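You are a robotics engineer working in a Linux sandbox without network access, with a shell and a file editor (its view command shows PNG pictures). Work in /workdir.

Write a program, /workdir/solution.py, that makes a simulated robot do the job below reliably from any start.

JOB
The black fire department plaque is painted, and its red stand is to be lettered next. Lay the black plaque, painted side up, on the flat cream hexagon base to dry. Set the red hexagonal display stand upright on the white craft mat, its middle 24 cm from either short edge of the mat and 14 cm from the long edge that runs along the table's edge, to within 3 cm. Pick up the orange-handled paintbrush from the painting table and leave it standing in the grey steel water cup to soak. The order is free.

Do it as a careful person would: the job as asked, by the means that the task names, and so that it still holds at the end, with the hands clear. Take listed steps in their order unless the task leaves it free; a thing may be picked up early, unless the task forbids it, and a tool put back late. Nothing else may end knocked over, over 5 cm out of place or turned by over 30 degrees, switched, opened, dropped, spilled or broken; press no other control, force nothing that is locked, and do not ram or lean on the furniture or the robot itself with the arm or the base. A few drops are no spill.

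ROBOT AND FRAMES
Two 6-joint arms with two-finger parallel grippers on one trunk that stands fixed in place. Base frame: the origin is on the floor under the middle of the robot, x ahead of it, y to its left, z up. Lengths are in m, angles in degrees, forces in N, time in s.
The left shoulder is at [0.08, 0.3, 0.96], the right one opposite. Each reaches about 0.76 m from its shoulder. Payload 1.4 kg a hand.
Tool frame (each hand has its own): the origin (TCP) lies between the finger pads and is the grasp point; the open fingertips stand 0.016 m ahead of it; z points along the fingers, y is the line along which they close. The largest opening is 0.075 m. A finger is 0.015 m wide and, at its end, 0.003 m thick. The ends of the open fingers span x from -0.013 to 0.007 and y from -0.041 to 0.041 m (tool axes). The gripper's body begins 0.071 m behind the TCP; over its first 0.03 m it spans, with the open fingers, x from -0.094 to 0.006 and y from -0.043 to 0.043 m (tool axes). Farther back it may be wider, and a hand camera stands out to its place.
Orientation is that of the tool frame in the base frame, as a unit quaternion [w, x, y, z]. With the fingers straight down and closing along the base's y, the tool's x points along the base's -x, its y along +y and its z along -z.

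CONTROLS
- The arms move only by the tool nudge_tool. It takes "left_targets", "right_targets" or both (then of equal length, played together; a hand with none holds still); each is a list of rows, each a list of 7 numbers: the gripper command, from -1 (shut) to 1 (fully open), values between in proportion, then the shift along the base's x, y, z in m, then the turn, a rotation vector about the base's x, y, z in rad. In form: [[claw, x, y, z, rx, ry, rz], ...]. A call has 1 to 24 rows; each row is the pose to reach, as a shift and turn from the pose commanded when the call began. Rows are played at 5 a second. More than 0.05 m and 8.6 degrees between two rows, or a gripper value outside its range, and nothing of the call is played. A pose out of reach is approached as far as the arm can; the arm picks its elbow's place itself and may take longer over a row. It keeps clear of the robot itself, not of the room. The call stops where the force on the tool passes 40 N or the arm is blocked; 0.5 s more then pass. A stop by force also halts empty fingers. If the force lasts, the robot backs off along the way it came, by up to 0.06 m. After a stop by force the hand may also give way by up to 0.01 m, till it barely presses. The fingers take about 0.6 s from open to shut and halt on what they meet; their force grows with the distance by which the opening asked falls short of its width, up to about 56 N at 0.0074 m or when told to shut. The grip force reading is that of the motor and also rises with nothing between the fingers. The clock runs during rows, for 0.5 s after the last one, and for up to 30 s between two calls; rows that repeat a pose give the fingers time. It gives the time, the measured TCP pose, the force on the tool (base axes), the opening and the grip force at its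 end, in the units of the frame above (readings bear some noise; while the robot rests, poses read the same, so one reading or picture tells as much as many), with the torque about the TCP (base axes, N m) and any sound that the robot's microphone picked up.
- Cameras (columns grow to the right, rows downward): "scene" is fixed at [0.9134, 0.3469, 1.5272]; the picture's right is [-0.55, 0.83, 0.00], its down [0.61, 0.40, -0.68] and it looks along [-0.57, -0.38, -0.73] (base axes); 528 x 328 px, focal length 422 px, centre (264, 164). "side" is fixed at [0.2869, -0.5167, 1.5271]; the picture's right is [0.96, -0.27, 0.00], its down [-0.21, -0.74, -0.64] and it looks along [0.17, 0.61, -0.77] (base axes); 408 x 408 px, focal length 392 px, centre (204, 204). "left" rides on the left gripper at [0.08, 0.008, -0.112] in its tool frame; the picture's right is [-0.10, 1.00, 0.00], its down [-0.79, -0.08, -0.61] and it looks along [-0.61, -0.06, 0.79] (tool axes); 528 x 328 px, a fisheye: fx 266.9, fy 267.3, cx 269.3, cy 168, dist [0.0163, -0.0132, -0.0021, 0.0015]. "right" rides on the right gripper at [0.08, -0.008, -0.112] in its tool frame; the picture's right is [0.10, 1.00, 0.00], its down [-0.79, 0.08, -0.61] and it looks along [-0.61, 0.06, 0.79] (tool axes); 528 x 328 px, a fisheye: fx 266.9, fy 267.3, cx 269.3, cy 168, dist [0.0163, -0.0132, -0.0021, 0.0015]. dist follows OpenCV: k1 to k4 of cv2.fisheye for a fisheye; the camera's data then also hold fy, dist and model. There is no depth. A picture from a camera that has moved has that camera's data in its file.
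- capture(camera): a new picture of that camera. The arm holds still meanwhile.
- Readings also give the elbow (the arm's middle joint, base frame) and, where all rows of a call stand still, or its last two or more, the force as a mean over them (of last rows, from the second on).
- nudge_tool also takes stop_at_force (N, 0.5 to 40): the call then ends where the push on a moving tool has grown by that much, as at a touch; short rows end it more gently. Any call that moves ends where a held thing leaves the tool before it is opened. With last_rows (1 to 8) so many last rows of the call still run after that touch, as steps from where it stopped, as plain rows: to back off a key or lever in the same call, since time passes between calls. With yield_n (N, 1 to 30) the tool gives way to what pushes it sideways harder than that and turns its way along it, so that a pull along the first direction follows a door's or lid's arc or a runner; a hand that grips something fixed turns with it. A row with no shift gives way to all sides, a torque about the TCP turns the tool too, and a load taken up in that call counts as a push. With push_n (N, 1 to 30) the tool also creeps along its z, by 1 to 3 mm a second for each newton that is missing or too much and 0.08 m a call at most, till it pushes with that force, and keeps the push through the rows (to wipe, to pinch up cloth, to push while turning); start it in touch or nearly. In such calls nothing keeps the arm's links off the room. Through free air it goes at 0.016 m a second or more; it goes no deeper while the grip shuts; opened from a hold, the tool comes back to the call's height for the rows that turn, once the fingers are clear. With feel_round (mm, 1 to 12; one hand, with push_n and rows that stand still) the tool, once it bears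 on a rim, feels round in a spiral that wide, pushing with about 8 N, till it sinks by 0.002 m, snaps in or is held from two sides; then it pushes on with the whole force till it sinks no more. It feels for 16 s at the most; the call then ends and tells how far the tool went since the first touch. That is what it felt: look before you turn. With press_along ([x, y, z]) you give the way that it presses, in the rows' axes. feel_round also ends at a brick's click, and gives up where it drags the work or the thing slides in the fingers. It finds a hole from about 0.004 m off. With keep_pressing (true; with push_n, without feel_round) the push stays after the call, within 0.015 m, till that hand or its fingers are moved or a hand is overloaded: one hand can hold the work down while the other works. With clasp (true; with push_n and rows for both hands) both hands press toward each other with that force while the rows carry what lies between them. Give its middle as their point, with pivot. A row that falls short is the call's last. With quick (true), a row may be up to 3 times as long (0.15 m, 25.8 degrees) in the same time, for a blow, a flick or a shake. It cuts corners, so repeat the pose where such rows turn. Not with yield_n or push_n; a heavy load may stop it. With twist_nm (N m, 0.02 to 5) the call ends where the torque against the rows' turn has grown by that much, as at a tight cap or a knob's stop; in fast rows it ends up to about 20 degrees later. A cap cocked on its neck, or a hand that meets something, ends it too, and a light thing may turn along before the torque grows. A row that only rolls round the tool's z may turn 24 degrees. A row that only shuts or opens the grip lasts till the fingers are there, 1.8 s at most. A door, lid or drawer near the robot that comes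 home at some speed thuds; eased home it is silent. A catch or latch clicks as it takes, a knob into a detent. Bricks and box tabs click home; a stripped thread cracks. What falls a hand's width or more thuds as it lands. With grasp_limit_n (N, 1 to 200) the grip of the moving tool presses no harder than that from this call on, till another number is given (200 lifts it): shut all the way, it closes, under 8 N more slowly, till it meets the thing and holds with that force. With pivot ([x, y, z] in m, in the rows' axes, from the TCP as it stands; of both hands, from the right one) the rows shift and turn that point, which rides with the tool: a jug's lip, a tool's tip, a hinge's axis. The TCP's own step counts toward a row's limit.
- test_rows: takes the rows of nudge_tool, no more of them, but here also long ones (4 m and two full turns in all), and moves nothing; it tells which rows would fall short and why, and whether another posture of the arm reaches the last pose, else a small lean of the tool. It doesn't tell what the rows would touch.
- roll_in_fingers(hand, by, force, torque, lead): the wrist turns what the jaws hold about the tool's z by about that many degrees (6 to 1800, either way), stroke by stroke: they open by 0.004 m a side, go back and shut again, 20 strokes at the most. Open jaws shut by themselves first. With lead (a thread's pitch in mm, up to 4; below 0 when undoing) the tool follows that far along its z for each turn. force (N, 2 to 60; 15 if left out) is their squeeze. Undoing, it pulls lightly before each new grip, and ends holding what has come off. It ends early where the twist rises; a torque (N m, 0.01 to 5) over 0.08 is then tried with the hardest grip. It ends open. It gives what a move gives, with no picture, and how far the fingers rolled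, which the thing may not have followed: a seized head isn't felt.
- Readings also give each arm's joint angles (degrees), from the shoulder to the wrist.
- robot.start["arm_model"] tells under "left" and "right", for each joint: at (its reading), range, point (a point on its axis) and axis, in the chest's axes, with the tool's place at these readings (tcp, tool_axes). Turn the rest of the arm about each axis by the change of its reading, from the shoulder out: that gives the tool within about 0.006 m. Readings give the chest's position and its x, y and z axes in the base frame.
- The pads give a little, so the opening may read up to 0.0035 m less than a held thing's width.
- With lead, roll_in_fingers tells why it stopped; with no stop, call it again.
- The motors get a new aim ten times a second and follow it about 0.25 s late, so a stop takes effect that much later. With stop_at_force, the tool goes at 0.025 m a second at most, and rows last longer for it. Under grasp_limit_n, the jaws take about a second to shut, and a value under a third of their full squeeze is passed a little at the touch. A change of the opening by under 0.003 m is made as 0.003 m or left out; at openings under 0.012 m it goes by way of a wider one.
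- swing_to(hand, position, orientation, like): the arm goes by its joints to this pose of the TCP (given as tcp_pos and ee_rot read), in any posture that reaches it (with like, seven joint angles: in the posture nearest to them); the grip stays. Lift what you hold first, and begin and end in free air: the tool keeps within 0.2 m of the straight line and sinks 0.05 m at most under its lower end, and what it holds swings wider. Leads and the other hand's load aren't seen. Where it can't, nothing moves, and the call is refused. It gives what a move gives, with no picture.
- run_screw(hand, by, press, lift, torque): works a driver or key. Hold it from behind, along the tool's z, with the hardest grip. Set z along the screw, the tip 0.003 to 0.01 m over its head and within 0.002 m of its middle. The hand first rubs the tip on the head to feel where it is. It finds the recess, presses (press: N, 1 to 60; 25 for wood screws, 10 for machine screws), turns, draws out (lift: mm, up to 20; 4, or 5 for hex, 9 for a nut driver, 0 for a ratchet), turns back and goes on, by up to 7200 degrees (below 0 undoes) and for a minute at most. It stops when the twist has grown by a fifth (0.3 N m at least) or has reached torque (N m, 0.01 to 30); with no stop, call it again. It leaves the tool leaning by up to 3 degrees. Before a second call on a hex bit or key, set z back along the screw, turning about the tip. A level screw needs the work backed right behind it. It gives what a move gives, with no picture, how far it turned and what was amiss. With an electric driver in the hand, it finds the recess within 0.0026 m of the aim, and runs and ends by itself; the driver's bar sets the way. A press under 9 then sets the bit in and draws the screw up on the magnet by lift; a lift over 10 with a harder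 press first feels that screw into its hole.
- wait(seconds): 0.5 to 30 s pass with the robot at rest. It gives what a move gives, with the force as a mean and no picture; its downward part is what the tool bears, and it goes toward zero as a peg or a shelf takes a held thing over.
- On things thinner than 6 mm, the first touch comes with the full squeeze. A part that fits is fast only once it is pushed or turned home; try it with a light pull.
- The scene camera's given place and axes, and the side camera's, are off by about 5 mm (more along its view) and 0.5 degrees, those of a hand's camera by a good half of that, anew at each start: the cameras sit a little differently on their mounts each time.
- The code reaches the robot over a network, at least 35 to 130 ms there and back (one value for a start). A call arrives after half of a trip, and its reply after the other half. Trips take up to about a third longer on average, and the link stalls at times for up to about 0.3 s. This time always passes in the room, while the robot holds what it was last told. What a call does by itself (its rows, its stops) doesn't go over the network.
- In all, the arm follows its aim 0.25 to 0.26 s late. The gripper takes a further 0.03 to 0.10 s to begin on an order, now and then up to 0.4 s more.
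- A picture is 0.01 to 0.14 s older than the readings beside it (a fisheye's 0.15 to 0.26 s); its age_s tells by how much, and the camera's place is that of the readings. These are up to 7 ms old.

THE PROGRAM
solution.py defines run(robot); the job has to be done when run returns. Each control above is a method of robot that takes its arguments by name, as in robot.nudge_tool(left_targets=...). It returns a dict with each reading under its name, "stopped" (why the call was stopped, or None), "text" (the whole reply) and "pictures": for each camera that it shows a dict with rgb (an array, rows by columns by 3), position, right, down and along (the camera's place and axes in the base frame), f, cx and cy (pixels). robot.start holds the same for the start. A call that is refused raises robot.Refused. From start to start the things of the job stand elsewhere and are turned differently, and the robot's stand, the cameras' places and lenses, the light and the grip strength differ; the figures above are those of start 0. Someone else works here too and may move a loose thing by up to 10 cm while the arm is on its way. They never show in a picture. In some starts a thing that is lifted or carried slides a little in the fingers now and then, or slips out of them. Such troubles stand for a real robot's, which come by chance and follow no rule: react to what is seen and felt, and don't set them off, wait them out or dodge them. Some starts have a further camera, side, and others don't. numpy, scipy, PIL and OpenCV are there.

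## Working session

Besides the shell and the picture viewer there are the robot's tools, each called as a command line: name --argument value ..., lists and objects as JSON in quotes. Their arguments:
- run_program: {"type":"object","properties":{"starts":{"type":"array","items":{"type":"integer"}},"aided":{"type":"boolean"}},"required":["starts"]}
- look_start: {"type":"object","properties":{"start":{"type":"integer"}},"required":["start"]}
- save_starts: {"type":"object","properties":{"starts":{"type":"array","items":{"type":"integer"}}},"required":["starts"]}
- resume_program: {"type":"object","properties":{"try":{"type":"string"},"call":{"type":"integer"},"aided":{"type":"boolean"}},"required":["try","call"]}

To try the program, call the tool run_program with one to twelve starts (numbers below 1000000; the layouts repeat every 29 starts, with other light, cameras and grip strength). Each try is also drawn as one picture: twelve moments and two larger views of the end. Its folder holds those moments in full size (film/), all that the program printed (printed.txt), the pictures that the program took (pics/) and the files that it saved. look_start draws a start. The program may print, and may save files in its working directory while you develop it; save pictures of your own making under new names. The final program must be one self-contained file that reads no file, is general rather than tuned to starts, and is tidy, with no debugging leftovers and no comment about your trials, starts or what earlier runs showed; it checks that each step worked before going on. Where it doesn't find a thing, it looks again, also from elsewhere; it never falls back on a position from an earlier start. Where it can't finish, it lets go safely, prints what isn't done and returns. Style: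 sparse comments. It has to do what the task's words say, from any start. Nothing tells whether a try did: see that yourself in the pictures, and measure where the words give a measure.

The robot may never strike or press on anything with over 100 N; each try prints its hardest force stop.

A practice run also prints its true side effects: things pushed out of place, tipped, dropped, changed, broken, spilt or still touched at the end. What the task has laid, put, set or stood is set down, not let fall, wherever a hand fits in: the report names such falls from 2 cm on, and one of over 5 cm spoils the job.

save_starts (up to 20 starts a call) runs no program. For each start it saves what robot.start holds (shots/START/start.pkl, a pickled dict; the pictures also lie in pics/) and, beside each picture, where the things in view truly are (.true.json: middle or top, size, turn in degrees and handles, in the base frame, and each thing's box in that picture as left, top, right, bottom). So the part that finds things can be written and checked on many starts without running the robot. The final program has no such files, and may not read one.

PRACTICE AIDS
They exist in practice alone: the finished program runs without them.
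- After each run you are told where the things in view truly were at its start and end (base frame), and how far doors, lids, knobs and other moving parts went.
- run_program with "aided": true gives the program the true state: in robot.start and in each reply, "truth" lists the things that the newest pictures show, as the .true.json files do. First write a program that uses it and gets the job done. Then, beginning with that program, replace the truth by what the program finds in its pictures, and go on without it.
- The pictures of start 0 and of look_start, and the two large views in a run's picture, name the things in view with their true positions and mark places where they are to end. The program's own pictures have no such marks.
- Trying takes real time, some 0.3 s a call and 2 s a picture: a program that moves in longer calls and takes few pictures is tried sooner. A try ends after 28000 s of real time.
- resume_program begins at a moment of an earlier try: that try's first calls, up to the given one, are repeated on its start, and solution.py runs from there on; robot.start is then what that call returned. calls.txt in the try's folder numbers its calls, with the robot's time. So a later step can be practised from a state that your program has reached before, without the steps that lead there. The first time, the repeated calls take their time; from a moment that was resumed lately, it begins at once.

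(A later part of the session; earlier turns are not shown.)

View /tmp/chk164.png

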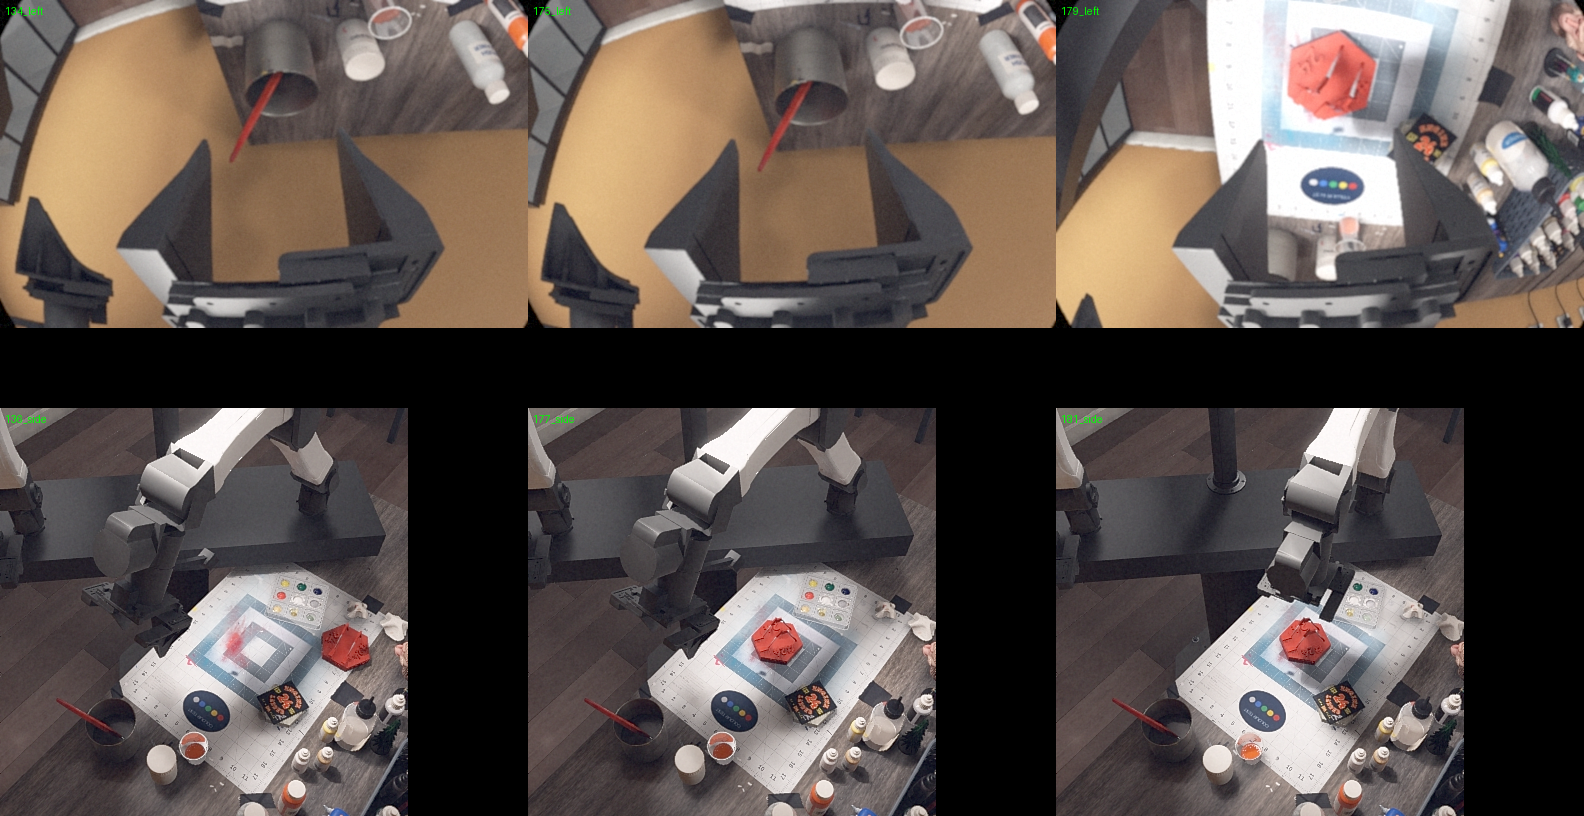

